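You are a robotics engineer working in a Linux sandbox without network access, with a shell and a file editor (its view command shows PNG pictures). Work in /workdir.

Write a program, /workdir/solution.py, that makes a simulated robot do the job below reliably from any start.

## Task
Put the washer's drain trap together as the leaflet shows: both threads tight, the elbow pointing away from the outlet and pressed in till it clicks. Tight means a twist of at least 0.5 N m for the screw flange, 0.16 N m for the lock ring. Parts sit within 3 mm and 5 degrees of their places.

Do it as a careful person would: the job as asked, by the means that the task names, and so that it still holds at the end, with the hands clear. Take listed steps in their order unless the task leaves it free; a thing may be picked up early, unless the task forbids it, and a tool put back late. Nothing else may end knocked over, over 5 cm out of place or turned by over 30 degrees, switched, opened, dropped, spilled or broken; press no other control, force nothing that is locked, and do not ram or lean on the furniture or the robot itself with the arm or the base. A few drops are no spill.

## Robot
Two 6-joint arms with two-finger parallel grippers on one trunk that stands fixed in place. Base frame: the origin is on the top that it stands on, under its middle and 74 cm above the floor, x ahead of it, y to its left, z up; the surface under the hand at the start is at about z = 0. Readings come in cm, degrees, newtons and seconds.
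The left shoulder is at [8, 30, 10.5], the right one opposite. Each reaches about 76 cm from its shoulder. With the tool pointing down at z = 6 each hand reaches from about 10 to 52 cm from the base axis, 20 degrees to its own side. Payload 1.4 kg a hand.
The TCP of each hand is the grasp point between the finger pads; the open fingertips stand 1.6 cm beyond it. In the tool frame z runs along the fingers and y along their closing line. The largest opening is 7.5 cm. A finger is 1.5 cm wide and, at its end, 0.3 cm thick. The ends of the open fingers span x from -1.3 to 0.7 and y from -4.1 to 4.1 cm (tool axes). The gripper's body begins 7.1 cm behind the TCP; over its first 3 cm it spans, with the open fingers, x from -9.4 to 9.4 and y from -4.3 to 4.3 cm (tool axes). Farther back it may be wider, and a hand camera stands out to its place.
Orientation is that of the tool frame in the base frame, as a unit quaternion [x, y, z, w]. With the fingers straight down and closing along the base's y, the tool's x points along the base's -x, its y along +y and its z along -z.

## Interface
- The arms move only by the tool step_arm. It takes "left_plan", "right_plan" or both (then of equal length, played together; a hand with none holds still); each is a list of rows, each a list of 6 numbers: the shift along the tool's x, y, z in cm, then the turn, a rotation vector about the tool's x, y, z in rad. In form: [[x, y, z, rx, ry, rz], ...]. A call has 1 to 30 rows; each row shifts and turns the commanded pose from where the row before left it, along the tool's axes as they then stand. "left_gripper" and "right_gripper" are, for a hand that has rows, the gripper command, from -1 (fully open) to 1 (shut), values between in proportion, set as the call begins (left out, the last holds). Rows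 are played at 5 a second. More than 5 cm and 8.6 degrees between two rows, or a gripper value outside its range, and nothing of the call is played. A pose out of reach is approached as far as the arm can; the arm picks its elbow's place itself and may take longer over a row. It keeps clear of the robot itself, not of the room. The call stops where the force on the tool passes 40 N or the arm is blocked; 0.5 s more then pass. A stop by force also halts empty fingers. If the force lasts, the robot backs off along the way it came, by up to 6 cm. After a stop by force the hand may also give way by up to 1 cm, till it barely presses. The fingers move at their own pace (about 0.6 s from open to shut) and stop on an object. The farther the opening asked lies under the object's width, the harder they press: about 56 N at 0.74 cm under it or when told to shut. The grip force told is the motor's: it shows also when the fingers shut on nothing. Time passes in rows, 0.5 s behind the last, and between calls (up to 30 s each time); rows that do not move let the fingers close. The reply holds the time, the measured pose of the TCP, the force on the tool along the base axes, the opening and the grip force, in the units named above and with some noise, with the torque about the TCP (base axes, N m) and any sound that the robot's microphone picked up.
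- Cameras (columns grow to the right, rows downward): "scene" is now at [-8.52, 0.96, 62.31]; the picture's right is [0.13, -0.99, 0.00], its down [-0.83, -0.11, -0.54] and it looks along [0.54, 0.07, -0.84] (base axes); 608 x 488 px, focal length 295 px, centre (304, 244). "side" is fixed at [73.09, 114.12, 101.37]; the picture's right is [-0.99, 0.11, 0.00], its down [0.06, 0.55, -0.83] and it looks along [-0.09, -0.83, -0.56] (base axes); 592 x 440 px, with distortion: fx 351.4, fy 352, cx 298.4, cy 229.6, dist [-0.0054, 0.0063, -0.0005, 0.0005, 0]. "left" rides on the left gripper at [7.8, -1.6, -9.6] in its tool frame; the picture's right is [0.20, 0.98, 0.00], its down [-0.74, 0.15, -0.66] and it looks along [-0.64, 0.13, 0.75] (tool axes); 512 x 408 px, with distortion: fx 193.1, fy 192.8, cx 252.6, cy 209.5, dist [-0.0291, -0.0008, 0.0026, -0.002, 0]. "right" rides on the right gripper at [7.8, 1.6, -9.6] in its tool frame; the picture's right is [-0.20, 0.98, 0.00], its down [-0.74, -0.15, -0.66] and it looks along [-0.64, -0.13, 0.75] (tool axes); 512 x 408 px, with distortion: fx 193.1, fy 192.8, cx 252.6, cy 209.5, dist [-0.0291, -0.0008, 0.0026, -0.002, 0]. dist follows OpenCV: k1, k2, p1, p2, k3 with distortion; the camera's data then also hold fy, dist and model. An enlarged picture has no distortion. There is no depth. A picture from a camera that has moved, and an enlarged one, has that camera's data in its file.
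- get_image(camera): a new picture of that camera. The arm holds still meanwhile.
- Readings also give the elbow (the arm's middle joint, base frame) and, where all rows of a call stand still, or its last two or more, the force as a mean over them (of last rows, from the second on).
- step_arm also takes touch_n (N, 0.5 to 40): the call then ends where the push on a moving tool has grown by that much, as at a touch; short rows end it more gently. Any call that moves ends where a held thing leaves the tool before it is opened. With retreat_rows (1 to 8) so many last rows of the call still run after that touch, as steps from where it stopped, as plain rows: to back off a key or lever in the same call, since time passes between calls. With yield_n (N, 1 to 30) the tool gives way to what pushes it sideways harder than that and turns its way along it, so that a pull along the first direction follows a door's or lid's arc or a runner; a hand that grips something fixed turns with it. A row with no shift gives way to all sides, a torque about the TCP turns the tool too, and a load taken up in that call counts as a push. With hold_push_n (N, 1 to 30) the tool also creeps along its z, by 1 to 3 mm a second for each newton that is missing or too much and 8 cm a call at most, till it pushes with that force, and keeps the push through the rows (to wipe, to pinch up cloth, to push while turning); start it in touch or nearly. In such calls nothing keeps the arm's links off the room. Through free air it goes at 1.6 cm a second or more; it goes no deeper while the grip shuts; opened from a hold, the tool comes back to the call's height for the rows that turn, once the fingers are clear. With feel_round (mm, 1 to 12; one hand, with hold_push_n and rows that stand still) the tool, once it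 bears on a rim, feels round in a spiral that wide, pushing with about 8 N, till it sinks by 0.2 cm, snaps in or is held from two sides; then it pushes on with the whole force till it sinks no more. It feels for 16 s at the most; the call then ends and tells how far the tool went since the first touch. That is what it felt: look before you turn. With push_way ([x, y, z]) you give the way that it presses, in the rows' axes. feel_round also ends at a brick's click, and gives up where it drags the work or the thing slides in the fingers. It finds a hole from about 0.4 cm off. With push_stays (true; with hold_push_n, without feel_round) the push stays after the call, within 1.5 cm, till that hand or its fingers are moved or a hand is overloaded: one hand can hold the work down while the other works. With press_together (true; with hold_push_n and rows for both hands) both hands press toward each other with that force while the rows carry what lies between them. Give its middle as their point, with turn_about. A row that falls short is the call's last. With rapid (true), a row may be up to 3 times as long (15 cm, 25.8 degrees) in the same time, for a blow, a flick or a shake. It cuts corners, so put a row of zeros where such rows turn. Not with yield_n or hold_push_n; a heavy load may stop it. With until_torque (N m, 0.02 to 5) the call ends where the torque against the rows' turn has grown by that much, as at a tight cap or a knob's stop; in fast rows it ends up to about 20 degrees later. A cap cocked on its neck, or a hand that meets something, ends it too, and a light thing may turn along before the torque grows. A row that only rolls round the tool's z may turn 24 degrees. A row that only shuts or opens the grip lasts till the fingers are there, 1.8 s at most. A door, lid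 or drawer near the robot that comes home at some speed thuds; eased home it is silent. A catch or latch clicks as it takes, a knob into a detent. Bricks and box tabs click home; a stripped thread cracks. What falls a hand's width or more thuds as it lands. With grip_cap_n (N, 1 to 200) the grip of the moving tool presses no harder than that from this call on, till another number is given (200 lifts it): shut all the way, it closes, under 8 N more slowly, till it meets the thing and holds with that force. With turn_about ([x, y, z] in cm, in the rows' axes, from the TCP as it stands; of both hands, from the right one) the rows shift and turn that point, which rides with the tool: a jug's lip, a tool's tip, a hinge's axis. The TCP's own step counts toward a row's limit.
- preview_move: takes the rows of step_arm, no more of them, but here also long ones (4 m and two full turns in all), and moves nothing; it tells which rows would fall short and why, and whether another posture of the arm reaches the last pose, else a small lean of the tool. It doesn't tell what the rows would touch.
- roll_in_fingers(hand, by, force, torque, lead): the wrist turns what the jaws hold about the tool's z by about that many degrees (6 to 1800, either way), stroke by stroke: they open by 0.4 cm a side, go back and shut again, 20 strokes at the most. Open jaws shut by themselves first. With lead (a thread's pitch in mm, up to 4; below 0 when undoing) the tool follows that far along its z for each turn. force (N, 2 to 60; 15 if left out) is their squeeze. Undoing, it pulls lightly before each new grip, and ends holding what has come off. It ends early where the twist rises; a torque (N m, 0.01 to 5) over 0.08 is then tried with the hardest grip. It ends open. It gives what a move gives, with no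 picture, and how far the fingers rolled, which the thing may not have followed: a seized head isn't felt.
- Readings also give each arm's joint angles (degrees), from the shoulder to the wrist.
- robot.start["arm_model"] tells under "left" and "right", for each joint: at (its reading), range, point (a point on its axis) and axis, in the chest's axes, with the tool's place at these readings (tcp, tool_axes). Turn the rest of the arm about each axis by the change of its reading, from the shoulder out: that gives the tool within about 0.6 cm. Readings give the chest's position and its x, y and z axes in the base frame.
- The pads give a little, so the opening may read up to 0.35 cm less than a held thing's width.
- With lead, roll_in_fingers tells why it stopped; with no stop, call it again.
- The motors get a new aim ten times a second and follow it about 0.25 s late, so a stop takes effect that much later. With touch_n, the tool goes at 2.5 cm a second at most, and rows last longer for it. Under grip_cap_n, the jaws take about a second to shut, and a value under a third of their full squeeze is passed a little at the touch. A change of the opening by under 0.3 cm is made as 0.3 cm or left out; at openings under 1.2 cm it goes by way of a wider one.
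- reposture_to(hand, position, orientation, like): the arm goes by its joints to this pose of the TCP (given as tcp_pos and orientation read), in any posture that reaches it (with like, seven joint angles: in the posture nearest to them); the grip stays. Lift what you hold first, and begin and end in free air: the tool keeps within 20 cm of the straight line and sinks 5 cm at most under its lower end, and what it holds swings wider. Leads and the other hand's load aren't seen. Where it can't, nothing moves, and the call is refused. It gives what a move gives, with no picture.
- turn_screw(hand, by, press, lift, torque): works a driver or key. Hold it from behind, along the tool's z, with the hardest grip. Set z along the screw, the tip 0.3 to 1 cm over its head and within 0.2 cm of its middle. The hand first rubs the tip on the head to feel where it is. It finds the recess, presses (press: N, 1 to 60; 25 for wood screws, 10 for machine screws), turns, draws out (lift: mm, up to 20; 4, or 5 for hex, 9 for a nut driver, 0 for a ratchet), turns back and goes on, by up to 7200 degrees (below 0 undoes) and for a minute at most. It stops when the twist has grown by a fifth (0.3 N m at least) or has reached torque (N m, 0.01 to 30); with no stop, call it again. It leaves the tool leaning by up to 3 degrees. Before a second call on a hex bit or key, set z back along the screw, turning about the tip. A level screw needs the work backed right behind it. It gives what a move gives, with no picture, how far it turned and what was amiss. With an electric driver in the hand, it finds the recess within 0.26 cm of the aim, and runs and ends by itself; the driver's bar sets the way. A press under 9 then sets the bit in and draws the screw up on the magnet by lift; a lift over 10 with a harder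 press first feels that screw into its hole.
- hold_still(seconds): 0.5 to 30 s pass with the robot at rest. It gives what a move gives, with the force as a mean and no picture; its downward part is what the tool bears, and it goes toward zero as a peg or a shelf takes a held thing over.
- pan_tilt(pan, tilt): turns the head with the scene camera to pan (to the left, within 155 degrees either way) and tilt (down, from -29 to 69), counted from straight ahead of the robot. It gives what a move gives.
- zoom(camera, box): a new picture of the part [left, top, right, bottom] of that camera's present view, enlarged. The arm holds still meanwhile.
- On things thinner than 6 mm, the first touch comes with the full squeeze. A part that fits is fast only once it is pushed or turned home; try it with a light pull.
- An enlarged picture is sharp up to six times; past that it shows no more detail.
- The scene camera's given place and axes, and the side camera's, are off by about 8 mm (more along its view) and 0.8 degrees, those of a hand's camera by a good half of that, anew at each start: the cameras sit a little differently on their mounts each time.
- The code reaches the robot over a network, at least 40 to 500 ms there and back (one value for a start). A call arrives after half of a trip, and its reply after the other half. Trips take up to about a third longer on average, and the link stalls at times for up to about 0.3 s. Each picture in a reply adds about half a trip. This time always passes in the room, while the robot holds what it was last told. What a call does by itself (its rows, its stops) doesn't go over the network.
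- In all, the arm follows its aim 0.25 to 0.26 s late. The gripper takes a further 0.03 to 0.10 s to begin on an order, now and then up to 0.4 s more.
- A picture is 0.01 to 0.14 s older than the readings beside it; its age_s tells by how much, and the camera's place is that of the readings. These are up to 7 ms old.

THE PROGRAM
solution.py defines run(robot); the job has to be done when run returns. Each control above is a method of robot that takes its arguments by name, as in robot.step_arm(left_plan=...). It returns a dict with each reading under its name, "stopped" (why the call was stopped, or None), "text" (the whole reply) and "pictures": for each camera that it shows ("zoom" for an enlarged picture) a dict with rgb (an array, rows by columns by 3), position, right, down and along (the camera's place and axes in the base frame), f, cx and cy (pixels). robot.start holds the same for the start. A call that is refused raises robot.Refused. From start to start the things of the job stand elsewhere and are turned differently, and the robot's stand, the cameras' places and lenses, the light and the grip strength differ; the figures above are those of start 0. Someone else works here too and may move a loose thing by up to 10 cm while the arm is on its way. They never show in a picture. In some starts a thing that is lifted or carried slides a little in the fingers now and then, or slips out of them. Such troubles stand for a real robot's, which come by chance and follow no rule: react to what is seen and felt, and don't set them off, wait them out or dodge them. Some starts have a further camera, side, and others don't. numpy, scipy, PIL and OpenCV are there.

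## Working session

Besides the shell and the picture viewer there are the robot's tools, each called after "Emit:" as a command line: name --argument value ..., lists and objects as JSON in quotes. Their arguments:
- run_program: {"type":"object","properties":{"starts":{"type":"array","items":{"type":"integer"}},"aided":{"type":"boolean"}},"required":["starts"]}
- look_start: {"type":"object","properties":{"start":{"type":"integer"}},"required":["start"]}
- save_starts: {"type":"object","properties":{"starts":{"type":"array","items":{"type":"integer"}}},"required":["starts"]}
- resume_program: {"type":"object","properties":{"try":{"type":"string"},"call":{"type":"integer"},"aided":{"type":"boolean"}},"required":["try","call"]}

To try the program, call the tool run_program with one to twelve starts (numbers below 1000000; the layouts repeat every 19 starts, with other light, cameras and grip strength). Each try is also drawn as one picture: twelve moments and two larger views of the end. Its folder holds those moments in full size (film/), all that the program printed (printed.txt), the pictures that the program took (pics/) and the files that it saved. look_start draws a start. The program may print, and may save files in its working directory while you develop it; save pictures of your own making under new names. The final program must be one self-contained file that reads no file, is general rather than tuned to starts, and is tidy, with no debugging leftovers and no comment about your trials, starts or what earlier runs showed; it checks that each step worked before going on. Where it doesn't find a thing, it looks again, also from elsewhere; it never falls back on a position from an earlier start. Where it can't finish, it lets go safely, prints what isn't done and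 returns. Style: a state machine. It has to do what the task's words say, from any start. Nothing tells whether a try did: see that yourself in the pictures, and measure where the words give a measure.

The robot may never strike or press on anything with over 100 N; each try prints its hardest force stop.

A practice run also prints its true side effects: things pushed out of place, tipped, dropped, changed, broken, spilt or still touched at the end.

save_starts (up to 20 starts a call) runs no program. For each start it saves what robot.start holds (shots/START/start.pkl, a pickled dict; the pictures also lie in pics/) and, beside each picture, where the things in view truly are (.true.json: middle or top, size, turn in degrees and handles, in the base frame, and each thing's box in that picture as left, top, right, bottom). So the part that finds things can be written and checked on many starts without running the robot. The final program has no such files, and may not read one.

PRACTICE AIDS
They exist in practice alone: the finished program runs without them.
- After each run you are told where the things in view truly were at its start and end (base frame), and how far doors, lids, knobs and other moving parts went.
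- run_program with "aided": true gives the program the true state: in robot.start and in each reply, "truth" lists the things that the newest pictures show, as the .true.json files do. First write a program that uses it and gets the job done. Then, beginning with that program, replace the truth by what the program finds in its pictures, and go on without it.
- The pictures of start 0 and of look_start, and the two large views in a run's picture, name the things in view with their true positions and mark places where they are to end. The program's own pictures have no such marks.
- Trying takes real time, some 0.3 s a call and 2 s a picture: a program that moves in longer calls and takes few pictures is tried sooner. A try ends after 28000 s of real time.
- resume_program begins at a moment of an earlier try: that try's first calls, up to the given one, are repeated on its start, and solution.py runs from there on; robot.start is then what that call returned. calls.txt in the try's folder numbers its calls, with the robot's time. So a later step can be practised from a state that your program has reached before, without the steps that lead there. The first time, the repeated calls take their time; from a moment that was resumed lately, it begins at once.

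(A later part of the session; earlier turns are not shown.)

```bash
cd /workdir; cat lib/c_vision.py lib/e_arm.py
```

```text
from b_solids import *


# ------------------------------------------------------------------------------------------------------------ vision

def above(value, width):
    return .5 + .5 * np.tanh(value / width)


# How well a pixel suits each colour, from log(red / green), log(blue / green) and its brightness among the rest.
TINTS = {
    'blue': lambda r, b, light: above(b - r - .55, .25),
    'green': lambda r, b, light: above(-r - b - .4, .2) * above(-r - .1, .15) * above(-b - .05, .15),
    'orange': lambda r, b, light: above(r - .36, .12) * above(-b - .68, .22),
    'grey': lambda r, b, light: above(b - r + .14, .13) * above(.55 - b + r, .2) * above(r + b + .3, .15)
    * above(light - .35, .15),
    'white': lambda r, b, light: above(b - r + .28, .13) * above(.4 - b + r, .2) * above(r + b + .3, .15)
    * above(light - .7, .3),
    'cream': lambda r, b, light: above(b - r + .42, .13) * above(.05 - b + r, .13) * above(r + .15, .1)
    * above(light - .8, .3),
    'black': lambda r, b, light: above(.55 - light, .2) * above(b - r + .55, .25),
}


def camera_pose(picture):
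    axes = np.array([picture['right'], picture['down'], picture['along']]).T
    return pose(Rotation.from_matrix(axes).as_matrix(), picture['position'])


class View:
    """An undistorted picture, the pose it was taken from, how sure that pose is and what stood in the way."""

    def __init__(self, picture, camera, slack, blockers, cast):
        self.image = cv2.GaussianBlur(np.asarray(picture['rgb'], np.float32), (0, 0), .9)
        self.f, self.middle = picture['f'], np.array([picture['cx'], picture['cy']]) - .5
        self.size = np.array(self.image.shape[1::-1])
        self.camera, self.slack, self.blockers, self.cast = camera, slack, blockers, cast
        self.tints, self.maps = {}, {}

    def project(self, points):
        local = apply(inv(self.camera), points)
        return local[..., :2] / np.maximum(local[..., 2:], 1e-3) * self.f + self.middle

    def depth(self, points):
        return (points - self.camera[:3, 3]) @ self.camera[:3, 2]

    def shows(self, points, but=None):
        """Which points lie in the picture with nothing in front of them, the shape `but` aside."""
        pixels = self.project(points)
        seen = ((pixels > 3) & (pixels < self.size - 4)).all(1) & (self.depth(points) > 2)
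        for shape, T in self.blockers:
            if shape is not but and seen.any():
                back = inv(T)
                seen[seen] = shape.hits(apply(back, self.camera[:3, 3]), apply(back, points[seen])) > 1
        return seen

    def chroma(self):
        log = np.log(self.image + 12)
        return log[..., ::2] - log[..., 1:2]

    def likeness(self, tint):
        if tint not in self.tints:
            red, blue = np.moveaxis(self.chroma() - self.cast, 2, 0)
            light = self.image.mean(2) + 8
            self.tints[tint] = TINTS[tint](red, blue, light / np.percentile(light, 60)).astype(np.float32)
        return self.tints[tint]

    def edge_maps(self, scale):
        """Agreement of a shrunk picture with an edge in each of twelve directions."""
        if scale not in self.maps:
            small = cv2.resize(self.image, None, fx=scale, fy=scale, interpolation=cv2.INTER_AREA)
            gx, gy = cv2.Sobel(small, -1, 1, 0, scale=1 / 8), cv2.Sobel(small, -1, 0, 1, scale=1 / 8)
            xx, yy, xy = [g.mean(2) * 125 / (small.mean(2) + 25) for g in (gx * gx, gy * gy, gx * gy)]
            angle = np.arange(12)[:, None, None] * np.pi / 6
            maps = ((xx - yy) * np.cos(angle) + 2 * xy * np.sin(angle)) / (xx + yy + 36)
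            self.maps[scale] = np.maximum(maps, .3 * maps).astype(np.float32)
        return self.maps[scale]


def sample(image, pixels):
    pixels = np.clip(pixels, -1e4, 1e4).astype(np.float32)
    return cv2.remap(image, pixels[..., 0], pixels[..., 1], cv2.INTER_LINEAR, borderMode=cv2.BORDER_REPLICATE)


class Outline:
    """The edges of a shape that a view should show. On the contour the pixel normals point outward."""

    def __init__(self, view, shape, T):
        eye = apply(inv(T), view.camera[:3, 3])
        points, tangents, normals, weights = shape.edges(eye)
        lifted = points + .03 * normals
        keep = weights > 0
        keep[keep] = shape.hits(eye, lifted[keep]) > 1
        in_all = weights[keep].sum()
        keep[keep] = view.shows(apply(T, lifted[keep]), but=shape)
        self.share = weights[keep].sum() / max(in_all, 1e-9)
        points, tangents, weights = points[keep], tangents[keep], weights[keep]
        pixels = view.project(apply(T, points))
        along = (view.project(apply(T, points + .01 * tangents)) - pixels) * 100
        normals, side = unit(along)[:, ::-1] * [1, -1], np.zeros(len(points))
        if shape.tint or shape.plain:
            aside = .06 * normals @ view.camera[:3, :2].T @ T[:3, :3]
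            side = 1. * np.isfinite(shape.hits(eye, points - aside)) - np.isfinite(shape.hits(eye, points + aside))
        used = (side != 0) | (not shape.plain)
        self.index = np.flatnonzero(keep)[used]
        self.points, self.pixels, self.contour = points[used], pixels[used], side[used] != 0
        self.normals = (normals * np.where(side < 0, -1, 1)[:, None])[used]
        self.lengths = (weights * norm(along))[used]
        self.weights = np.minimum(self.lengths, 8) / 8

    def peaks(self, view, tint, reach):
        """Offsets along the normals, and strengths, of the four clearest edges near each point."""
        steps = np.arange(-reach - 3, reach + 4.)
        across = self.pixels[:, None] + steps[:, None] * self.normals[:, None]
        along = self.normals[:, None, ::-1] * [-1.5, 1.5]
        colour = sum(sample(view.image, across + k * along) for k in (-1, 0, 1))[:, 1:-1] / 3
        slope = np.sqrt(((colour[:, 2:] - colour[:, :-2]) ** 2).mean(2) * 31 / (colour[:, 1:-1].mean(2) + 25))
        a, b, c = slope[:, :-2], slope[:, 1:-1], slope[:, 2:]
        offsets = steps[3:-3] + np.clip(.5 * (a - c) / np.minimum(a - 2 * b + c, -1e-6), -1, 1)
        strengths = np.where((b > a) & (b >= c), b * b / (b * b + 20), 0)
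        if tint:
            like = sample(view.likeness(tint), across)
            inner, outer = like[:, :-6], like[:, 6:]
            strengths *= np.where(self.contour[:, None], (.4 + .6 * inner) * (1 - .35 * outer),
                                  .4 + .6 * np.maximum(inner, outer))
        best = np.argsort(-strengths, 1)[:, :4]
        return np.take_along_axis(offsets, best, 1), np.take_along_axis(strengths, best, 1)

    def pull(self, view, T, peaks, width, pivot):
        """Normal equations for a twist of the shape onto the edges within about `width` pixels, and the match."""
        points = apply(T, self.points)
        pixels = view.project(points)
        misses = peaks[0] - ((pixels - self.pixels) * self.normals).sum(1)[:, None]
        trust = peaks[1] * np.exp(-.5 * (misses / width) ** 2)
        miss, trust = misses[np.arange(len(trust)), trust.argmax(1)], trust.max(1) * self.weights
        slope = np.c_[self.normals * view.f, -(self.normals * (pixels - view.middle)).sum(1)]
        slope = slope @ view.camera[:3, :3].T / view.depth(points)[:, None]
        J = np.c_[slope, np.cross(points - pivot, slope)]
        weighted = J.T * trust / (2 * width) ** 2
        return weighted @ J, weighted @ miss, trust.sum()


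def slide(view, shape, T, reach, grain):
    """The best match of a shape moved across the view by up to `reach`, in steps of about `grain`: score, pose."""
    outline = Outline(view, shape, T)
    if len(outline.points) < 12:
        return -1., T
    per_cm = view.f / view.depth(apply(T, shape.centre))
    scale = 1 / max(1, round(per_cm * grain))
    span = max(1, int(reach * per_cm * scale))
    layers, pixels = view.edge_maps(scale), outline.pixels
    layer = (heading_of(outline.normals) / np.pi * 12).round().astype(int) % 12
    weights = outline.lengths / outline.lengths.sum()
    if shape.tint and outline.contour.any():
        like = cv2.resize(view.likeness(shape.tint), layers.shape[:0:-1], interpolation=cv2.INTER_AREA)
        rim, out = pixels[outline.contour], outline.normals[outline.contour] * 1.5 / scale
        share = .4 * weights[outline.contour] / weights[outline.contour].sum()
        layers, pixels = np.concatenate([layers, like[None]]), np.concatenate([pixels, rim - out, rim + out])
        layer, weights = np.r_[layer, np.full(2 * len(rim), 12)], np.r_[weights, share, -share]
    u, v = np.clip((pixels + .5) * scale, 0, np.array(layers.shape[:0:-1]) - 1).astype(int).T
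    windows = sliding_window_view(np.pad(layers, ((0, 0), (span, span), (span, span))), (2 * span + 1,) * 2, (1, 2))
    scores = np.tensordot(weights.astype(np.float32), windows[layer, v, u], 1)
    step = (np.array(np.unravel_index(scores.argmax(), scores.shape))[::-1] - span) / scale / per_cm
    return float(scores.max()), pose(p=view.camera[:3, :2] @ step) @ T


@dataclass
class Fit:
    pose: np.ndarray
    score: float            # how well the edges match, 0 to 1, in the views that show the shape
    share: float            # how much of the outline the best view shows
    evidence: float         # the length of matched edges, less a toll on all that should show
    information: np.ndarray


def fit(views, shapes, guess, doubt, starts=None, coarse=.15, pivot=None):
    """Fits one pose to the edges in all views. The guess has covariance `doubt`; each view may differ by its slack."""
    shapes = shapes if isinstance(shapes, list) else [shapes] * len(views)
    pivot = shapes[0].centre if pivot is None else pivot
    poses = [guess] + (list(starts) if starts else [guess] * len(views))
    for stage in (1., .6, .35, 0.):
        widths = [max(1.2, stage * coarse * view.f / view.depth(apply(guess, pivot)), 3 * stage) for view in views]
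        outlines = [Outline(*each) for each in zip(views, shapes, poses[1:])]
        usable = [k for k, outline in enumerate(outlines) if len(outline.points) >= 12]
        if not usable:
            return Fit(guess, 0., 0., -np.inf, np.zeros((6, 6)))
        peaks = {k: outlines[k].peaks(views[k], shapes[k].tint, int(2.5 * widths[k] + 1)) for k in usable}
        for _ in range(4):
            about = apply(poses[0], pivot)
            A, b = np.zeros((len(poses), 6, len(poses), 6)), np.zeros((len(poses), 6))
            A[0, :, 0] = inv(doubt)
            b[0] = inv(doubt) @ twist_to(poses[0], guess, about)
            information, matched = np.zeros((6, 6)), 0.
            for k, view in enumerate(views, 1):
                tie = inv(view.slack)
                A[0, :, 0] += tie
                A[k, :, k], A[0, :, k], A[k, :, 0] = tie, -tie, -tie
                b[k] = tie @ twist_to(poses[k], poses[0], about)
                b[0] -= b[k]
                if k - 1 in usable:
                    H, g, trust = outlines[k - 1].pull(view, poses[k], peaks[k - 1], widths[k - 1], about)
                    A[k, :, k] += H
                    b[k] += g
                    information, matched = information + H, matched + trust
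            steps = np.linalg.solve(A.reshape(b.size, -1), b.ravel()).reshape(-1, 6)
            poses = [nudge(T, step, about) for T, step in zip(poses, steps)]
    due = sum(outlines[k].weights.sum() for k in usable)
    return Fit(poses[0], matched / due, max(outline.share for outline in outlines), matched - .25 * due, information)


def locate(views, shape, guesses, doubt, reach, grain=.12, broods=0, pivot=None):
    """Slides guesses over the views, tries random variations of the best ones, then fits those that match most."""
    def tried(guess, starts, reach):
        scores, starts = zip(*[slide(view, shape, T, reach, grain) for view, T in zip(views, starts)])
        return sum(scores), guess, starts

    pivot = shape.centre if pivot is None else pivot
    random = np.random.default_rng(0)
    best = sorted((tried(guess, [guess] * len(views), reach) for guess in guesses), key=lambda each: -each[0])[:4]
    for size in np.geomspace(1, .3, broods):
        for _, guess, starts in (best * 20)[:20]:
            twist = size * random.multivariate_normal(np.zeros(6), doubt)
            starts = [nudge(T, twist, apply(T, pivot)) for T in starts]
            best.append(tried(guess, starts, min(reach, .5 + norm(twist[:3]) + 5 * norm(twist[3:]))))
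        best = sorted(best, key=lambda each: -each[0])[:4]
    fits = [fit(views, shape, guess, doubt, starts, 1.3 * grain, pivot) for _, guess, starts in best[:3]]
    return max(fits, key=lambda found: found.evidence)
from d_things import *


# -------------------------------------------------------------------------------------------------------------- arms

WIDEST = 7.5
FRICTION = np.array([.3, .83, .7, .8, .55, .55]) * DEG   # how far each joint trails its command
SAG = np.array([0, 0, .3, 0, 0, 0]) * DEG
SUBSETS = np.arange(1, 64)[:, None] >> np.arange(6) & 1  # every choice of joints
PLAY = np.array([.16, .03, .06, .14, .11, .14]) * DEG    # how far each link trails its motor for the gear's play,
FLEX = np.array([.11, .09, .08, .05, .15, .25])          # and what share of the motor's pull it trails besides
# Deviations of an arm's errors: joint zeros, trailing, the base's place and lean, the tool's place and turn.
ERRORS = np.r_[np.array([1, 1, 1, 2, 2, 2.5]) * DEG, [.25] * 6, [.5] * 3, [.45 * DEG] * 3, [.15] * 3, [.3 * DEG] * 3]


class Trouble(Exception):
    """A step did not work out."""


class Chain:
    """An arm's kinematics. Joints: heading, upper arm from upright, elbow, wrist pitch, wrist side, roll."""

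    def __init__(self, start, side):
        model, used = start['arm_model'][side], [0, 1, 3, 4, 5, 6]
        chest = pose(np.array(start['chest axes']).T, start['chest position'])
        points = apply(chest, np.array(model['point'])[used])
        axes = unit(np.array(model['axis'])[used] @ chest[:3, :3].T)
        tool = chest @ pose(Rotation.from_matrix(np.array(model['tool_axes']).T).as_matrix(), model['tcp'])
        wrist = points[5] + axes[5] * ((points[4] - points[5]) @ axes[5])
        self.wrist, self.base = apply(inv(tool), wrist), np.r_[points[0, :2], points[1, 2]]
        self.shoulder = norm(points[1, :2] - points[0, :2])
        self.lengths = norm(np.diff([points[1], points[2], points[3], wrist], axis=0))
        q = self.joints(tool)
        sense = np.sign((self.frames(q)[2] * axes).sum(1))
        travel = (np.array(model['range']) - np.array(model['at'])[:, None])[used] * DEG
        self.limits = np.sort(q[:, None] + sense[:, None] * travel, 1)

    def frames(self, q):
        """The tool's pose; the shoulder, elbow and both wrist points; the joints' axes."""
        H, lean = turn(2, q[..., 0]), np.cumsum(q[..., 1:4], -1)[..., None]
        out = H[..., None, :, 0]
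        links = self.lengths[:, None] * (np.sin(lean) * out + np.cos(lean) * Z)
        points = self.base + np.cumsum(np.concatenate([self.shoulder * out, links], -2), -2)
        forearm = H @ turn(1, lean[..., 2, 0])
        R = forearm @ turn(0, q[..., 4]) @ turn(2, q[..., 5])
        axes = np.stack([H[..., 2], H[..., 1], H[..., 1], H[..., 1], forearm[..., 0], R[..., 2]], -2)
        return pose(R, points[..., 3, :] - R @ self.wrist), points, axes

    def tool(self, q):
        return self.frames(q)[0]

    def joints(self, T):
        """The joint angles for tool poses; NaN where out of reach."""
        wrist = apply(T, self.wrist) - self.base
        heading = heading_of(wrist)
        M = turn(2, -heading) @ T[..., :3, :3]
        pitch = (np.arctan2(M[..., 0, 2], M[..., 2, 2]) + 1) % (2 * np.pi) - 1
        upper, fore, last = self.lengths
        r, z = norm(wrist[..., :2]) - self.shoulder - last * np.sin(pitch), wrist[..., 2] - last * np.cos(pitch)
        cos = (r * r + z * z - upper ** 2 - fore ** 2) / (2 * upper * fore)
        elbow = np.arccos(np.where(np.abs(cos) < 1, cos, np.nan))
        lean = np.arctan2(r, z) - np.arctan2(fore * np.sin(elbow), upper + fore * cos)
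        return np.stack([heading, lean, elbow, pitch - lean - elbow, np.arcsin(np.clip(-M[..., 1, 2], -1, 1)),
                         np.arctan2(M[..., 1, 0], M[..., 1, 1])], -1)

    def margin(self, q):
        """The least angle left to a joint's end."""
        return np.nan_to_num(np.minimum(q - self.limits[:, 0], self.limits[:, 1] - q).min(-1), nan=-9.)


def hand_balls(width, camera):
    """Balls (x, y, z, radius) that cover a hand, in the tool's frame."""
    balls = []
    for z, thick in ((1.42, .3), (.7, .42), (-.1, .58), (-1., .78), (-2., 1.15), (-3.2, 1.65), (-4.7, 2.2)):
        edge = -.55 - .89 * (1.57 - z) + thick / 2
        for x in np.linspace(.7 - thick / 2, edge, 2 + int((.7 - edge) / (thick + .9))):
            balls += [(x, side * (width + thick) / 2, z, thick / 2) for side in (1, -1)]
    for x in np.linspace(-.4, -8.4, 4):
        balls += [(x, side * (width / 2 + 1.1), -6.5, 1.4) for side in (1, -1)]
        balls += [(x, y, -7.7, 1.4) for y in (-3.2, 0, 3.2)]
    balls += [(-4.4, 0, z, 3.4) for z in (-10.5, -13.5, -16.5)] + [(-8.3, 0, -9.5, 2.)]
    balls += [(8.5, camera[1], -10.4, 2.), (5.2, .8 * camera[1], -11.3, 1.1), (2., .5 * camera[1], -12., 1.1)]
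    return np.array(balls)


class Arm:
    """One arm. Its poses are true ones in the station's frame, as far as its errors are known."""

    def __init__(self, robot, side):
        self.robot, self.side, self.chain = robot, side, Chain(robot.start, side)
        self.lens = robot.start['pictures'][side]
        self.command = self.read(robot.start)
        self.reply, self.q, self.play = robot.start, self.chain.joints(self.command), np.zeros(6)
        self.given_mount = self.mount = inv(self.command) @ camera_pose(self.lens)
        self.stand, self.errors = np.eye(4), np.zeros(len(ERRORS))
        self.opening, self.cast = WIDEST, np.zeros(2)
        self.load, self.hold = None, None       # the part in the hand and its pose in the tool's frame

    def read(self, reply):
        return pose(Rotation.from_quat(reply[self.side + '_orientation']).as_matrix(), reply[self.side + '_tcp_pos'])

    @property
    def width(self):
        return self.reply[self.side + '_gripper_width']

    @property
    def tool(self):
        return self.tool_at(self.q, self.trail)

    @property
    def base(self):
        return apply(self.stand, self.chain.base)

    def true_frames(self):
        """What goes before and after the nominal chain."""
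        base = pose(p=self.chain.base)
        return self.stand @ base @ from_twist(self.errors[12:18]) @ inv(base), from_twist(self.errors[18:])

    @property
    def trail(self):
        return PLAY * self.play + FLEX * self.pull

    def lag(self, trail):
        return self.errors[:6] - (1 + self.errors[6:12]) * trail

    def tool_at(self, q, trail=0.):
        before, after = self.true_frames()
        return before @ self.chain.tool(q + self.lag(trail)) @ after

    def joints_for(self, T, trail=0.):
        before, after = self.true_frames()
        return self.chain.joints(inv(before) @ T @ inv(after)) - self.lag(trail)

    def balls(self, q, width=None):
        """Centres and radii of balls round the hand and the links; the upper arm's are the last five."""
        hand = hand_balls(self.width if width is None else width, self.mount[:3, 3])
        points = self.chain.frames(q + self.lag(0.))[1]
        links = [points[..., k, None, :] + t[:, None] * (points[..., k + 1, None, :] - points[..., k, None, :])
                 for k, t in ((2, np.array([.4, .8])), (1, np.linspace(.2, 1, 5)), (0, np.linspace(0, 1, 5)))]
        links = apply(self.true_frames()[0], np.concatenate(links, -2))
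        return (np.concatenate([apply(self.tool_at(q), hand[:, :3]), links], -2),
                np.r_[hand[:, 3], 3.8, 3.8, np.full(10, 4.6)])

    def note(self, reading):
        q = self.chain.joints(reading)
        self.play, self.q = np.clip(self.play + (q - self.q) / PLAY, -1, 1), q

    def send(self, commands, opening=None, **options):
        """Plays commanded poses as rows. Returns why the robot stopped early, or None."""
        if opening is not None:
            self.opening = opening
            options[self.side + '_gripper'] = float(np.clip(1 - 2 * opening / WIDEST, -1, 1))
        pieces = []
        for a, b in zip([self.command, *commands], commands):
            step = twist_to(a, b, a[:3, 3])
            pieces.append(between(a, b, int(max(norm(step[:3]) / 4.5, norm(step[3:]) / .145)) + 1, np.zeros(3)))
        commands = np.concatenate(pieces)
        for first in range(0, len(commands), 30):
            poses = np.concatenate([[self.command], commands[first:first + 30]])
            rows = twist_to(np.eye(4), inv(poses[:-1]) @ poses[1:], np.zeros(3))
            self.reply = self.robot.step_arm(**{self.side + '_plan': rows.round(5).tolist()}, **options)
            self.note(self.read(self.reply))
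            self.command = poses[-1]
            if self.reply['stopped'] or 'commanded pose is now' in self.reply['text']:
                self.command = self.read(self.reply)
                if "on the row's line" in self.reply['text']:
                    line = np.concatenate([between(a, b, 8, np.zeros(3)) for a, b in zip(poses, poses[1:])])
                    off = twist_to(line, self.command, self.command[:3, 3]) * [1, 1, 1, 20, 20, 20]
                    self.command = line[norm(off).argmin()]
                return self.reply['stopped']
        return None

    @property
    def friction(self):
        """How far the joints trail their command; the shoulder's share grows with the hand's distance."""
        reach = norm(apply(self.chain.tool(self.q), -10 * Z)[:2] - self.chain.base[:2]) - self.chain.shoulder
        return FRICTION * [1, max(reach / 30, .3), 1, 1, 1, 1]

    @property
    def pull(self):
        """How far the joints' commands lead them."""
        return np.nan_to_num(self.chain.joints(self.command) - self.q + SAG)

    def aims(self, q):
        return self.chain.tool(np.clip(q - SAG, *(self.chain.limits + [.3 * DEG, -.3 * DEG]).T))

    def follow(self, path, touching=False, **options):
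        """Moves through joint angles, leading each joint by what its friction takes."""
        friction, leads = self.friction, [self.pull]
        for step in np.diff([self.q, *path], axis=0):
            leads.append(np.clip(leads[-1] + 8 * step, -friction, friction))
        stopped = self.send(self.aims(path + leads[1:]), **options)
        if not (stopped or touching) and (np.abs(self.q - path[-1]) > friction + 1.5 * DEG).any():
            self.command = self.aims(self.q + leads[-1])
        return stopped

    def swing(self, goal, pace=3.):
        """Moves straight in joint space, by `pace` a row at most."""
        fine = self.chain.tool(np.linspace(self.q, goal, 21))
        steps = twist_to(np.eye(4), inv(fine[:-1]) @ fine[1:], np.zeros(3))
        count = int(20 * max(norm(steps[:, :3]).max() / pace, norm(steps[:, 3:]).max() / (pace * 2.3 * DEG))) + 1
        return self.follow(np.linspace(self.q, goal, count + 1)[1:])

    def trace(self, poses, **options):
        """Moves the tool through poses."""
        most = PLAY + FLEX * self.friction
        trail = np.clip(self.trail + self.joints_for(poses[-1], self.trail) - self.q, -most, most)
        path = self.joints_for(poses, trail)
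        if self.chain.margin(path).min() < -1 * DEG:
            raise Trouble('the %s arm cannot reach' % self.side)
        return self.follow(path, **options)

    def glide(self, goal, pace=1., pivot=np.zeros(3), **options):
        """Moves the tool straight to a pose, by `pace` a row at most."""
        twist = twist_to(self.tool, goal, self.tool[:3, 3])
        count = int(max(norm(twist[:3]) / pace, norm(twist[3:]) / (min(pace, 2) * 3.5 * DEG))) + 1
        return self.trace(between(self.tool, goal, count, pivot), **options)

    def settle(self, goal, point=np.zeros(3), within=.08, height=.12, tries=8):
        """Brings a point of the tool that near its goal. Each step moves few joints, best those already pulling."""
        weights = 1 / np.array([.05, .05, .75 * height, DEG, DEG, 2 * DEG])
        for _ in range(tries):
            about, pull, friction = apply(self.tool, point), self.pull, self.friction
            miss = twist_to(self.tool, goal, about)
            if norm(miss[:2]) < within and abs(miss[2]) < height and norm(miss[3:5]) < 1.5 * DEG:
                break
            rates = twist_to(self.tool, self.tool_at(self.q + 1e-3 * np.eye(6), self.trail), about) / 1e-3
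            J = rates * weights * SUBSETS[..., None]
            steps = np.linalg.solve(J @ J.transpose(0, 2, 1) + np.eye(6) / DEG ** 2, J @ (miss * weights)[:, None])[..., 0]
            costs = norm((steps @ rates - miss) * weights) ** 2 + norm(steps / DEG) ** 2
            step = steps[(costs + (SUBSETS * np.where(steps * pull > 0, .5, 1.5)).sum(1)).argmin()]
            way = np.sign(step)
            lead = way * np.clip(pull * way, .55 * friction, friction + .8 * DEG) + .8 * step
            self.send(self.aims(self.q + np.where(way != 0, lead, .5 * pull))[None])

    def lean(self, motion):
        """Moves the command alone, by a motion in the station's frame, and so changes how the tool presses."""
        frame = self.read(self.reply) @ inv(self.tool)
        return self.send(np.array([frame @ motion @ inv(frame) @ self.command] * 3))

    def relax(self):
        """Takes the motors' pull off the joints, so that the hand stays put when it lets go."""
        self.send(self.aims(self.q + np.clip(self.pull, -.4 * self.friction, .4 * self.friction))[None])

    def grip(self, opening, force=None):
        """Opens or shuts the fingers and waits for them."""
        options = {} if force is None else {'grip_cap_n': force}
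        self.send(np.array([self.command] * (1 if opening else 4)), opening, **options)
```

```bash
cd /workdir; cat lib/f_scene.py
```

```text
from e_arm import *


# ------------------------------------------------------------------------------------------------------------- scene

POLE = Shape(post(1, 0, 4., 75), post(0, 0, 7.5, 6))
PEDESTAL = Shape(post(0, 0, 5.5, 14), block((-5, 5), (-11, 11), (0, 1)))
POT_ALONE = Shape(*POT, tint='grey')
POT_TOP = np.array([0, 0, 10.])
BOARD_CHROMA = np.array([.33, -.38])
# Spots on an arm's side of the table, with the elevation to look from, round by round.
LOOKOUTS = [[(-18, 10, 70), (-2, 21, 70), (-15, 25, 65)], [(-22, 0, 55), (0, 12, 45), (-6, 30, 50)],
            [(-26, 14, 60), (8, 0, 75), (-12, 36, 60), (6, 30, 70)]]
LOOSE_SLACK, ANCHORED_SLACK = spread(.15, .4 * DEG), spread(.025, .15 * DEG)


def ground(points):
    """Height of the table, the board or the gasket's rails under points."""
    x, y = points[..., 0], points[..., 1]
    on_board = (x > BOARD_X[0]) & (x < BOARD_X[1]) & (np.abs(y) < BOARD_Y[1])
    return np.where((np.abs(x - 3.5) < 6.5) & (np.abs(np.abs(y - 21) - 3.55) < .8), 2.1, BOARD_TOP * on_board)


def rested(shape, R, place):
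    """The pose of a shape that is turned by R and set down with its middle over a place."""
    T = pose(R, np.r_[place[:2], 0] - R @ shape.centre)
    skin = apply(T, shape.skin)
    return shift(z=(ground(skin) - skin[:, 2]).max()) @ T


def grounded(view, shape, T):
    """A pose moved along the line of sight until the shape rests on the ground."""
    eye, middle = view.camera[:3, 3], apply(T, shape.centre)
    for _ in range(2):
        height = apply(rested(shape, T[:3, :3], middle), shape.centre)[2]
        middle = eye + (middle - eye) * (height - eye[2]) / (middle[2] - eye[2])
    return rested(shape, T[:3, :3], middle)


def patches(views, shape, turns, places, count):
    """The places at which the views agree best on a patch of the shape's colour and size."""
    skin = shape.skin[np.linspace(0, len(shape.skin) - 1, 37).astype(int)] - shape.centre
    skin *= np.maximum(1 - .3 / norm(skin), 0)[:, None]
    scores, counts = np.zeros((len(turns), len(places))), np.full(len(places), .3)
    for view in views:
        like = cv2.GaussianBlur(view.likeness(shape.tint), (0, 0), 1.5)
        round_it = turn(2, midpoints(14) * 2 * np.pi)[:, :, 0] @ view.camera[:3, :3].T * (shape.radius + .6)
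        shown = view.shows(places + Z * 2)
        counts += shown
        for score, R in zip(scores, turns if shown.any() else []):
            middles = places[shown] + Z * (ground(places[shown]) - (skin @ R.T)[:, 2].min())[:, None]
            inner, outer = [sample(like, view.project(middles[:, None] + p)).mean(1) for p in (skin @ R.T, round_it)]
            score[shown] += inner - .7 * outer
    scores, best = scores.max(0) / counts, []
    while len(best) < count and scores.max() > .07:
        best.append(places[scores.argmax()])
        scores = np.where(norm(places - best[-1]) < shape.radius + 1, 0, scores)
    return best


def pose_at(view, part, place):
    """The best match of a part near a place, whichever way it lies."""
    fits = []
    for rest in part.rests:
        slid = [slide(view, part, rested(part, R, place), 3., .2) for R in part.turns(rest, np.pi / 8, (0, 18))]
        guesses = [grounded(view, part, T) for _, T in sorted(slid, key=lambda each: -each[0])[:8]]
        fits.append(locate([view], part, guesses, spread([.7, .7, .4], 7 * DEG), 1., .1, 3))
    return max(fits, key=lambda found: found.evidence)


def grid(xs, ys, step):
    return np.stack(np.meshgrid(np.arange(*xs, step), np.arange(*ys, step), [0.]), -1).reshape(-1, 3)


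class Scene:
    """Both arms, and what is known of the things round them."""

    def __init__(self, robot):
        self.robot, self.random = robot, np.random.default_rng(0)
        self.arms = [Arm(robot, 'left'), Arm(robot, 'right')]
        self.poses = {}             # of the parts that no hand holds, by shape
        self.station_known = False
        self.keep_above = 11.       # nothing on the table is higher; dropped once the parts are found
        self.sightings, self.built = [], []

    def other(self, arm):
        return self.arms[arm is self.arms[0]]

    # -- keeping clear

    def things(self, but=()):
        fixed = [(PEDESTAL, pose(arm.stand[:3, :3], arm.base * [1, 1, 0])) for arm in self.arms]
        fixed += [(POLE, self.arms[0].stand)] + [(STATION, np.eye(4))] * self.station_known
        return fixed + [(shape, T) for shape, T in self.poses.items() if shape not in but]

    def gaps(self, points, but=()):
        """Distances from points to the table, to the things on it and to the leaflet's side of the board."""
        flat = points.reshape(-1, 3)
        gap = flat[:, 2] - self.keep_above
        if self.station_known:
            gap = np.minimum(gap, .95 * (BOARD_X[1] + 2 + .3 * flat[:, 2] - flat[:, 0]))
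        for shape, T in self.things(but):
            near = norm(flat - apply(T, shape.centre)) < shape.radius + np.minimum(gap, 8)
            gap[near] = np.minimum(gap[near], shape.gap(apply(inv(T), flat[near])))
        return gap.reshape(points.shape[:-1])

    def clearance(self, arm, q, width=None, but=(), with_load=True, with_other=True):
        """The least gap that the arm leaves to anything, for each row of joint angles."""
        centres, radii = arm.balls(q, width)
        gap = (self.gaps(centres[:, :-5], but) - radii[:-5]).min(1)
        hand = norm(centres[:, :-12, None] - centres[:, None, -5:]) - radii[:-12, None] - radii[-5:]
        gap = np.minimum(gap, hand.min((1, 2)))
        if with_other:
            others, other_radii = self.other(arm).balls(self.other(arm).q)
            big, other_big = radii > 1, other_radii > .35
            apart = norm(centres[:, big | (radii < .16), None] - others[other_big]) - other_radii[other_big]
            gap = np.minimum(gap, (apart.min(2) - radii[big | (radii < .16)]).min(1) - 2)
        if arm.load and with_load:
            gap = np.minimum(gap, self.gaps(apply(arm.tool_at(q) @ arm.hold, arm.load.skin[::3]), but).min(1))
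        return gap

    def route(self, arm, goal, room=2.):
        """Joint waypoints to a goal that keep clear of everything, or None."""
        ends = np.array([arm.q, goal])
        tight = self.clearance(arm, ends) - .25
        places = arm.tool_at(ends)[:, :3, 3]
        for attempt in range(250):
            size = min(attempt / 60, 1.5)
            shares = [[], [.5], [.1, .9], [.15], [.85]][attempt and 1 + attempt % 4]
            vias = [arm.q + t * (goal - arm.q) + size * (self.random.normal(0, .2, 6) - [0, .35, .15, 0, 0, 0])
                    for t in shares]
            way = np.array([arm.q, *vias, goal])
            if len(vias) and arm.chain.margin(way[1:-1]).min() < 3 * DEG:
                continue
            path = np.concatenate([np.linspace(a, b, int(norm((b - a) * [1, 1, 1, .5, .4, .3]) / .05) + 2)
                                   for a, b in zip(way, way[1:])])
            away = norm(arm.tool_at(path)[:, None, :3, 3] - places)
            if (self.clearance(arm, path) > np.minimum(room, (tight + .25 * away).min(1))).all():
                return way[1:]
        return None

    def travel(self, arm, goal):
        way = self.route(arm, goal)
        if way is None:
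            self.park(self.other(arm))
            way = self.route(arm, goal)
        if way is None:
            raise Trouble('no free way for the %s arm' % arm.side)
        self.take(arm, way)

    def take(self, arm, way):
        for q in way:
            if arm.swing(q, 2. if arm.load else 3.2):
                raise Trouble('the %s arm was stopped on its way' % arm.side)

    def park(self, arm):
        """Draws an arm back to its own side."""
        goal = np.array([20 * np.sign(arm.chain.base[1]), -35, 82, 88, 0, 0]) * DEG
        way = self.route(arm, goal) if np.abs(goal - arm.q).max() > 3 * DEG else None
        self.take(arm, [] if way is None else way)

    # -- looking

    def blockers(self, arm=None):
        hands = [(hand_shape(each.width), each.tool) for each in self.arms]
        loads = [(each.load, each.tool @ each.hold) for each in self.arms if each.load]
        return hands + loads + self.things()

    def snap(self, arm, point, radius):
        """An enlarged picture of a ball, from where the arm stands."""
        local, lens = apply(inv(arm.tool @ arm.mount), point), arm.lens
        size = np.array(lens['rgb'].shape[1::-1]) - 1.
        stretch = norm(local) / local[2]
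        half = np.minimum(max(lens['f'] * radius / local[2] * stretch ** .5, 36) * np.array([1.25, 1]), size / 2)
        middle = np.clip(local[:2] / local[2] * lens['f'] + [lens['cx'], lens['cy']], half, size - half)
        picture = self.robot.zoom(camera=arm.side, box=np.r_[middle - half, middle + half].round(1).tolist())
        picture = picture['pictures']['zoom']
        arm.note(camera_pose(picture) @ inv(arm.given_mount))
        return View(picture, arm.tool @ arm.mount, LOOSE_SLACK, self.blockers(), arm.cast)

    def aim(self, arm, point, distance, elevation, azimuth=None, roll=None, radius=3., of=(), room=3.):
        """Moves an arm to where its camera sees a ball from about that distance and direction. False if it can't."""
        count, normal = 4000, self.random.normal
        R = (turn(2, heading_of(point - arm.base) + normal(0, .5, count)) @ turn(1, normal(2.8, .55, count))
             @ turn(0, normal(0, .4, count)) @ turn(2, normal(0, .9, count)) @ arm.mount[:3, :3])
        top = -.12 - radius / distance
        sight = unit(np.c_[normal(0, .15, count), top - np.abs(normal(0, .15, count)), np.ones(count)])
        away, reach = -(R @ sight[..., None])[..., 0], distance * self.random.uniform(.85, 1.5, count)
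        eyes = point + reach[:, None] * away
        q = arm.joints_for(pose(R, eyes) @ inv(arm.mount))
        cost = np.abs(np.arcsin(away[:, 2]) - elevation) / (8 * DEG) + np.abs(reach / distance - 1) * 8
        cost += .5 * norm(q - arm.q) + 3 * norm(sight[:, :2]) + (0 if roll is None else 4 * np.abs(q[:, 5] - roll))
        if azimuth is not None:
            cost += np.abs(wrap(heading_of(away) - azimuth)) * np.cos(elevation) / (12 * DEG)
        order = np.argsort(cost)
        order = order[arm.chain.margin(q[order]) > 5 * DEG]
        others = [(shape, T) for shape, T in self.things(but=of) if shape is not STATION or STATION not in of]
        others.append((hand_shape(self.other(arm).width), self.other(arm).tool))
        probes, tries = point + .4 * radius * np.r_[np.eye(3), -np.eye(3)[:2]], 0
        for batch in np.array_split(order, len(order) // 40 + 1) if len(order) else []:
            for k in batch[self.clearance(arm, q[batch]) > room]:
                if not any((shape.hits(apply(inv(T), eyes[k]), apply(inv(T), probes)) < .93).any() for shape, T in others):
                    way, tries = self.route(arm, q[k]), tries + 1
                    if way is not None or tries == 4:
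                        self.take(arm, [] if way is None else way)
                        return way is not None
        return False

    # -- calibration

    def find_mount(self, arm):
        """Finds how the camera sits on the hand from pictures of the fingers."""
        views, hands = [], []
        for opening in (2., WIDEST):
            arm.grip(opening)
            view = self.snap(arm, apply(arm.tool, -1.2 * Z), 5.2)
            view.camera, view.slack, view.blockers = arm.given_mount, spread(.01, .05 * DEG), []
            views.append(view)
            hands.append(hand_shape(arm.width))
        eye, sight = arm.given_mount[:3, 3], unit(arm.given_mount[:3, 3])
        starts = []
        for depth in np.arange(-1.2, 1.3, .3):
            slid = [slide(view, hand, pose(p=depth * sight), 1.3, .06) for view, hand in zip(views, hands)]
            starts.append((sum(score for score, _ in slid), [T for _, T in slid]))
        starts.sort(key=lambda each: -each[0])
        found = max((fit(views, hands, np.eye(4), spread(.5, .8 * DEG), each, .1, np.zeros(3)) for _, each in starts[:3]),
                    key=lambda each: each.score)
        if found.score < .45:
            return False
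        arm.mount = inv(found.pose) @ arm.given_mount
        return True

    def see_station(self, arm, view, guesses, rough):
        """Finds the station in a view and keeps what that tells of the arm. False if it isn't found."""
        view.blockers = view.blockers[:2]
        doubt, reach = (spread(1.2, 4 * DEG), 6) if rough else (spread(.5, 1.2 * DEG), 3)
        found = locate([view], STATION, guesses, doubt, reach, .3, 6 if rough else 2, POT_TOP)
        if found.score < .55 or found.share < .25:
            return False
        view.camera = inv(found.pose) @ view.camera
        lever = np.eye(6)
        lever[:3, 3:] = np.cross(POT_TOP - apply(view.camera @ inv(arm.mount), arm.chain.wrist), np.eye(3))
        back = np.kron(np.eye(2), found.pose[:3, :3].T)
        doubt = back @ inv(found.information) @ back.T + lever @ spread(.08, .3 * DEG) @ lever.T
        self.sightings.append((arm, arm.q, arm.trail, view.camera, inv(np.linalg.cholesky(doubt))))
        board = grid((-14, 11), (-28, 29), 1.) + Z * BOARD_TOP
        board = board[(np.abs(board[:, :2]) > [9, 10]).any(1) & view.shows(board)]
        if len(board) > 150:
            arm.cast = np.median(sample(view.chroma(), view.project(board)[None])[0], 0) - BOARD_CHROMA
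        self.calibrate()
        return True

    def calibrate(self):
        """Fits the robot's stand and both arms' errors to all sightings of the station."""
        def misses(x):
            terms = [x[3:]]
            for each, errors in zip(self.arms, x[3:].reshape(2, -1)):
                each.stand, each.errors = inv(pose(turn(2, x[2]), (x[0], x[1], 0))), errors * ERRORS
                own = [sighting[1:] for sighting in self.sightings if sighting[0] is each]
                if own:
                    q, trail, cameras, whiten = map(np.array, zip(*own))
                    miss = (whiten @ twist_to(each.tool_at(q, trail) @ each.mount, cameras, POT_TOP)[..., None])[..., 0]
                    terms.append((miss / (1 + (miss ** 2).sum(1, keepdims=True) / 25) ** .25).ravel())
            return np.concatenate(terms)

        arm, q, _, camera, _ = self.sightings[0]
        station = arm.chain.tool(q) @ arm.mount @ inv(camera)
        first = np.r_[station[:2, 3], heading_of(station[:3, 0]), np.zeros(2 * len(ERRORS))]
        misses(least_squares(misses, first, method='lm', max_nfev=400).x)
        self.station_known = True

    def find_station(self, arm):
        """Looks for the pot in front of the robot, from several places if need be."""
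        for y, elevation in ((0, 55), (10, 40), (-10, 40), (0, 70)):
            if self.aim(arm, np.array([35., y, 5]), 38, elevation * DEG, radius=12, room=5):
                view = self.snap(arm, np.array([35., y, 5]), 24)
                turns = turn(2, np.arange(4) * np.pi / 2)
                for place in patches([view], POT_ALONE, turns, grid((15, 55), (-30, 30), 1.5), 4):
                    guesses = [pose(turn(2, a), place + z * unit(view.camera[:3, 3] - place))
                               for a in np.arange(48) * np.pi / 24 for z in (-2.5, 0, 2.5)]
                    if self.see_station(arm, self.snap(arm, place + POT_TOP / 2, 15), guesses, True):
                        return
        raise Trouble('the pot was not found')

    def learn(self, arm):
        """Sights the station from varied postures until the arm's errors are known."""
        side, seen = np.sign(arm.chain.base[1]), 0
        plan = [(30, 50, 0), (24, 30, 50), (24, 65, -50), (32, 25, -35), (22, 45, 20), (30, 65, 70), (24, 25, -70),
                (26, 40, 0), (28, 55, 35), (28, 35, -20)]
        for distance, elevation, roll in plan:
            if seen < 7 and self.aim(arm, POT_TOP / 2, distance, elevation * DEG, roll=side * roll * DEG, radius=9,
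                                     of=[STATION], room=4 if seen < 2 else 2):
                view = self.snap(arm, POT_TOP / 2, 15)
                seen += self.see_station(arm, view, [np.eye(4)], seen < 3)
        if seen < 4:
            raise Trouble('the %s camera does not make out the pot' % arm.side)

    # -- finding parts

    def survey(self, wanted):
        """Finds parts on the table, looking from more places while one is missing."""
        for part in wanted:
            self.poses.pop(part, None)
        self.keep_above = 11.
        for spots in LOOKOUTS:
            views = []
            for arm in self.arms:
                self.park(self.other(arm))
                for x, y, elevation in spots:
                    spot = np.array([x, y * np.sign(arm.chain.base[1]), 0.])
                    if self.aim(arm, spot, 33, elevation * DEG, radius=8, of=[STATION] + PARTS):
                        views.append(self.snap(arm, spot, 25))
            for part in sorted(wanted, key=lambda part: (part is CUP, part is ELBOW)):
                if part not in self.poses:
                    self.search(part, views)
            if all(part in self.poses for part in wanted):
                break
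        self.keep_above = 0.

    def search(self, part, views):
        """Looks closely at the places where wide views suggest a part, until it is found."""
        places = grid((-36, BOARD_X[1] + 1.5), (-46, 46), 1.1)
        places = places[self.gaps_to_things(places + Z * 3.5) > 1]
        turns = [R for rest in part.rests for R in part.turns(rest, np.pi / 3)]
        for place in patches(views, part, turns, places, 3):
            found = self.inspect(part, place)
            if found:
                self.poses[part] = found.pose
                return

    def inspect(self, part, place):
        """The match of a part near a place in a close look, or None."""
        middle = place + Z * (ground(place) + 2)
        for arm in sorted(self.arms, key=lambda each: abs(norm(place - each.base) - 28)):
            if self.aim(arm, middle, 24, 58 * DEG, radius=part.radius, of=[part]):
                found = pose_at(self.snap(arm, middle, part.radius + 3.5), part, place)
                on_table = apply(found.pose, part.centre)[0] < BOARD_X[1] + 2.5
                return found if found.score > part.match and found.share > .5 and on_table else None
        return None

    def gaps_to_things(self, points):
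        return np.min([shape.gap(apply(inv(T), points)) for shape, T in self.things()], 0)
```

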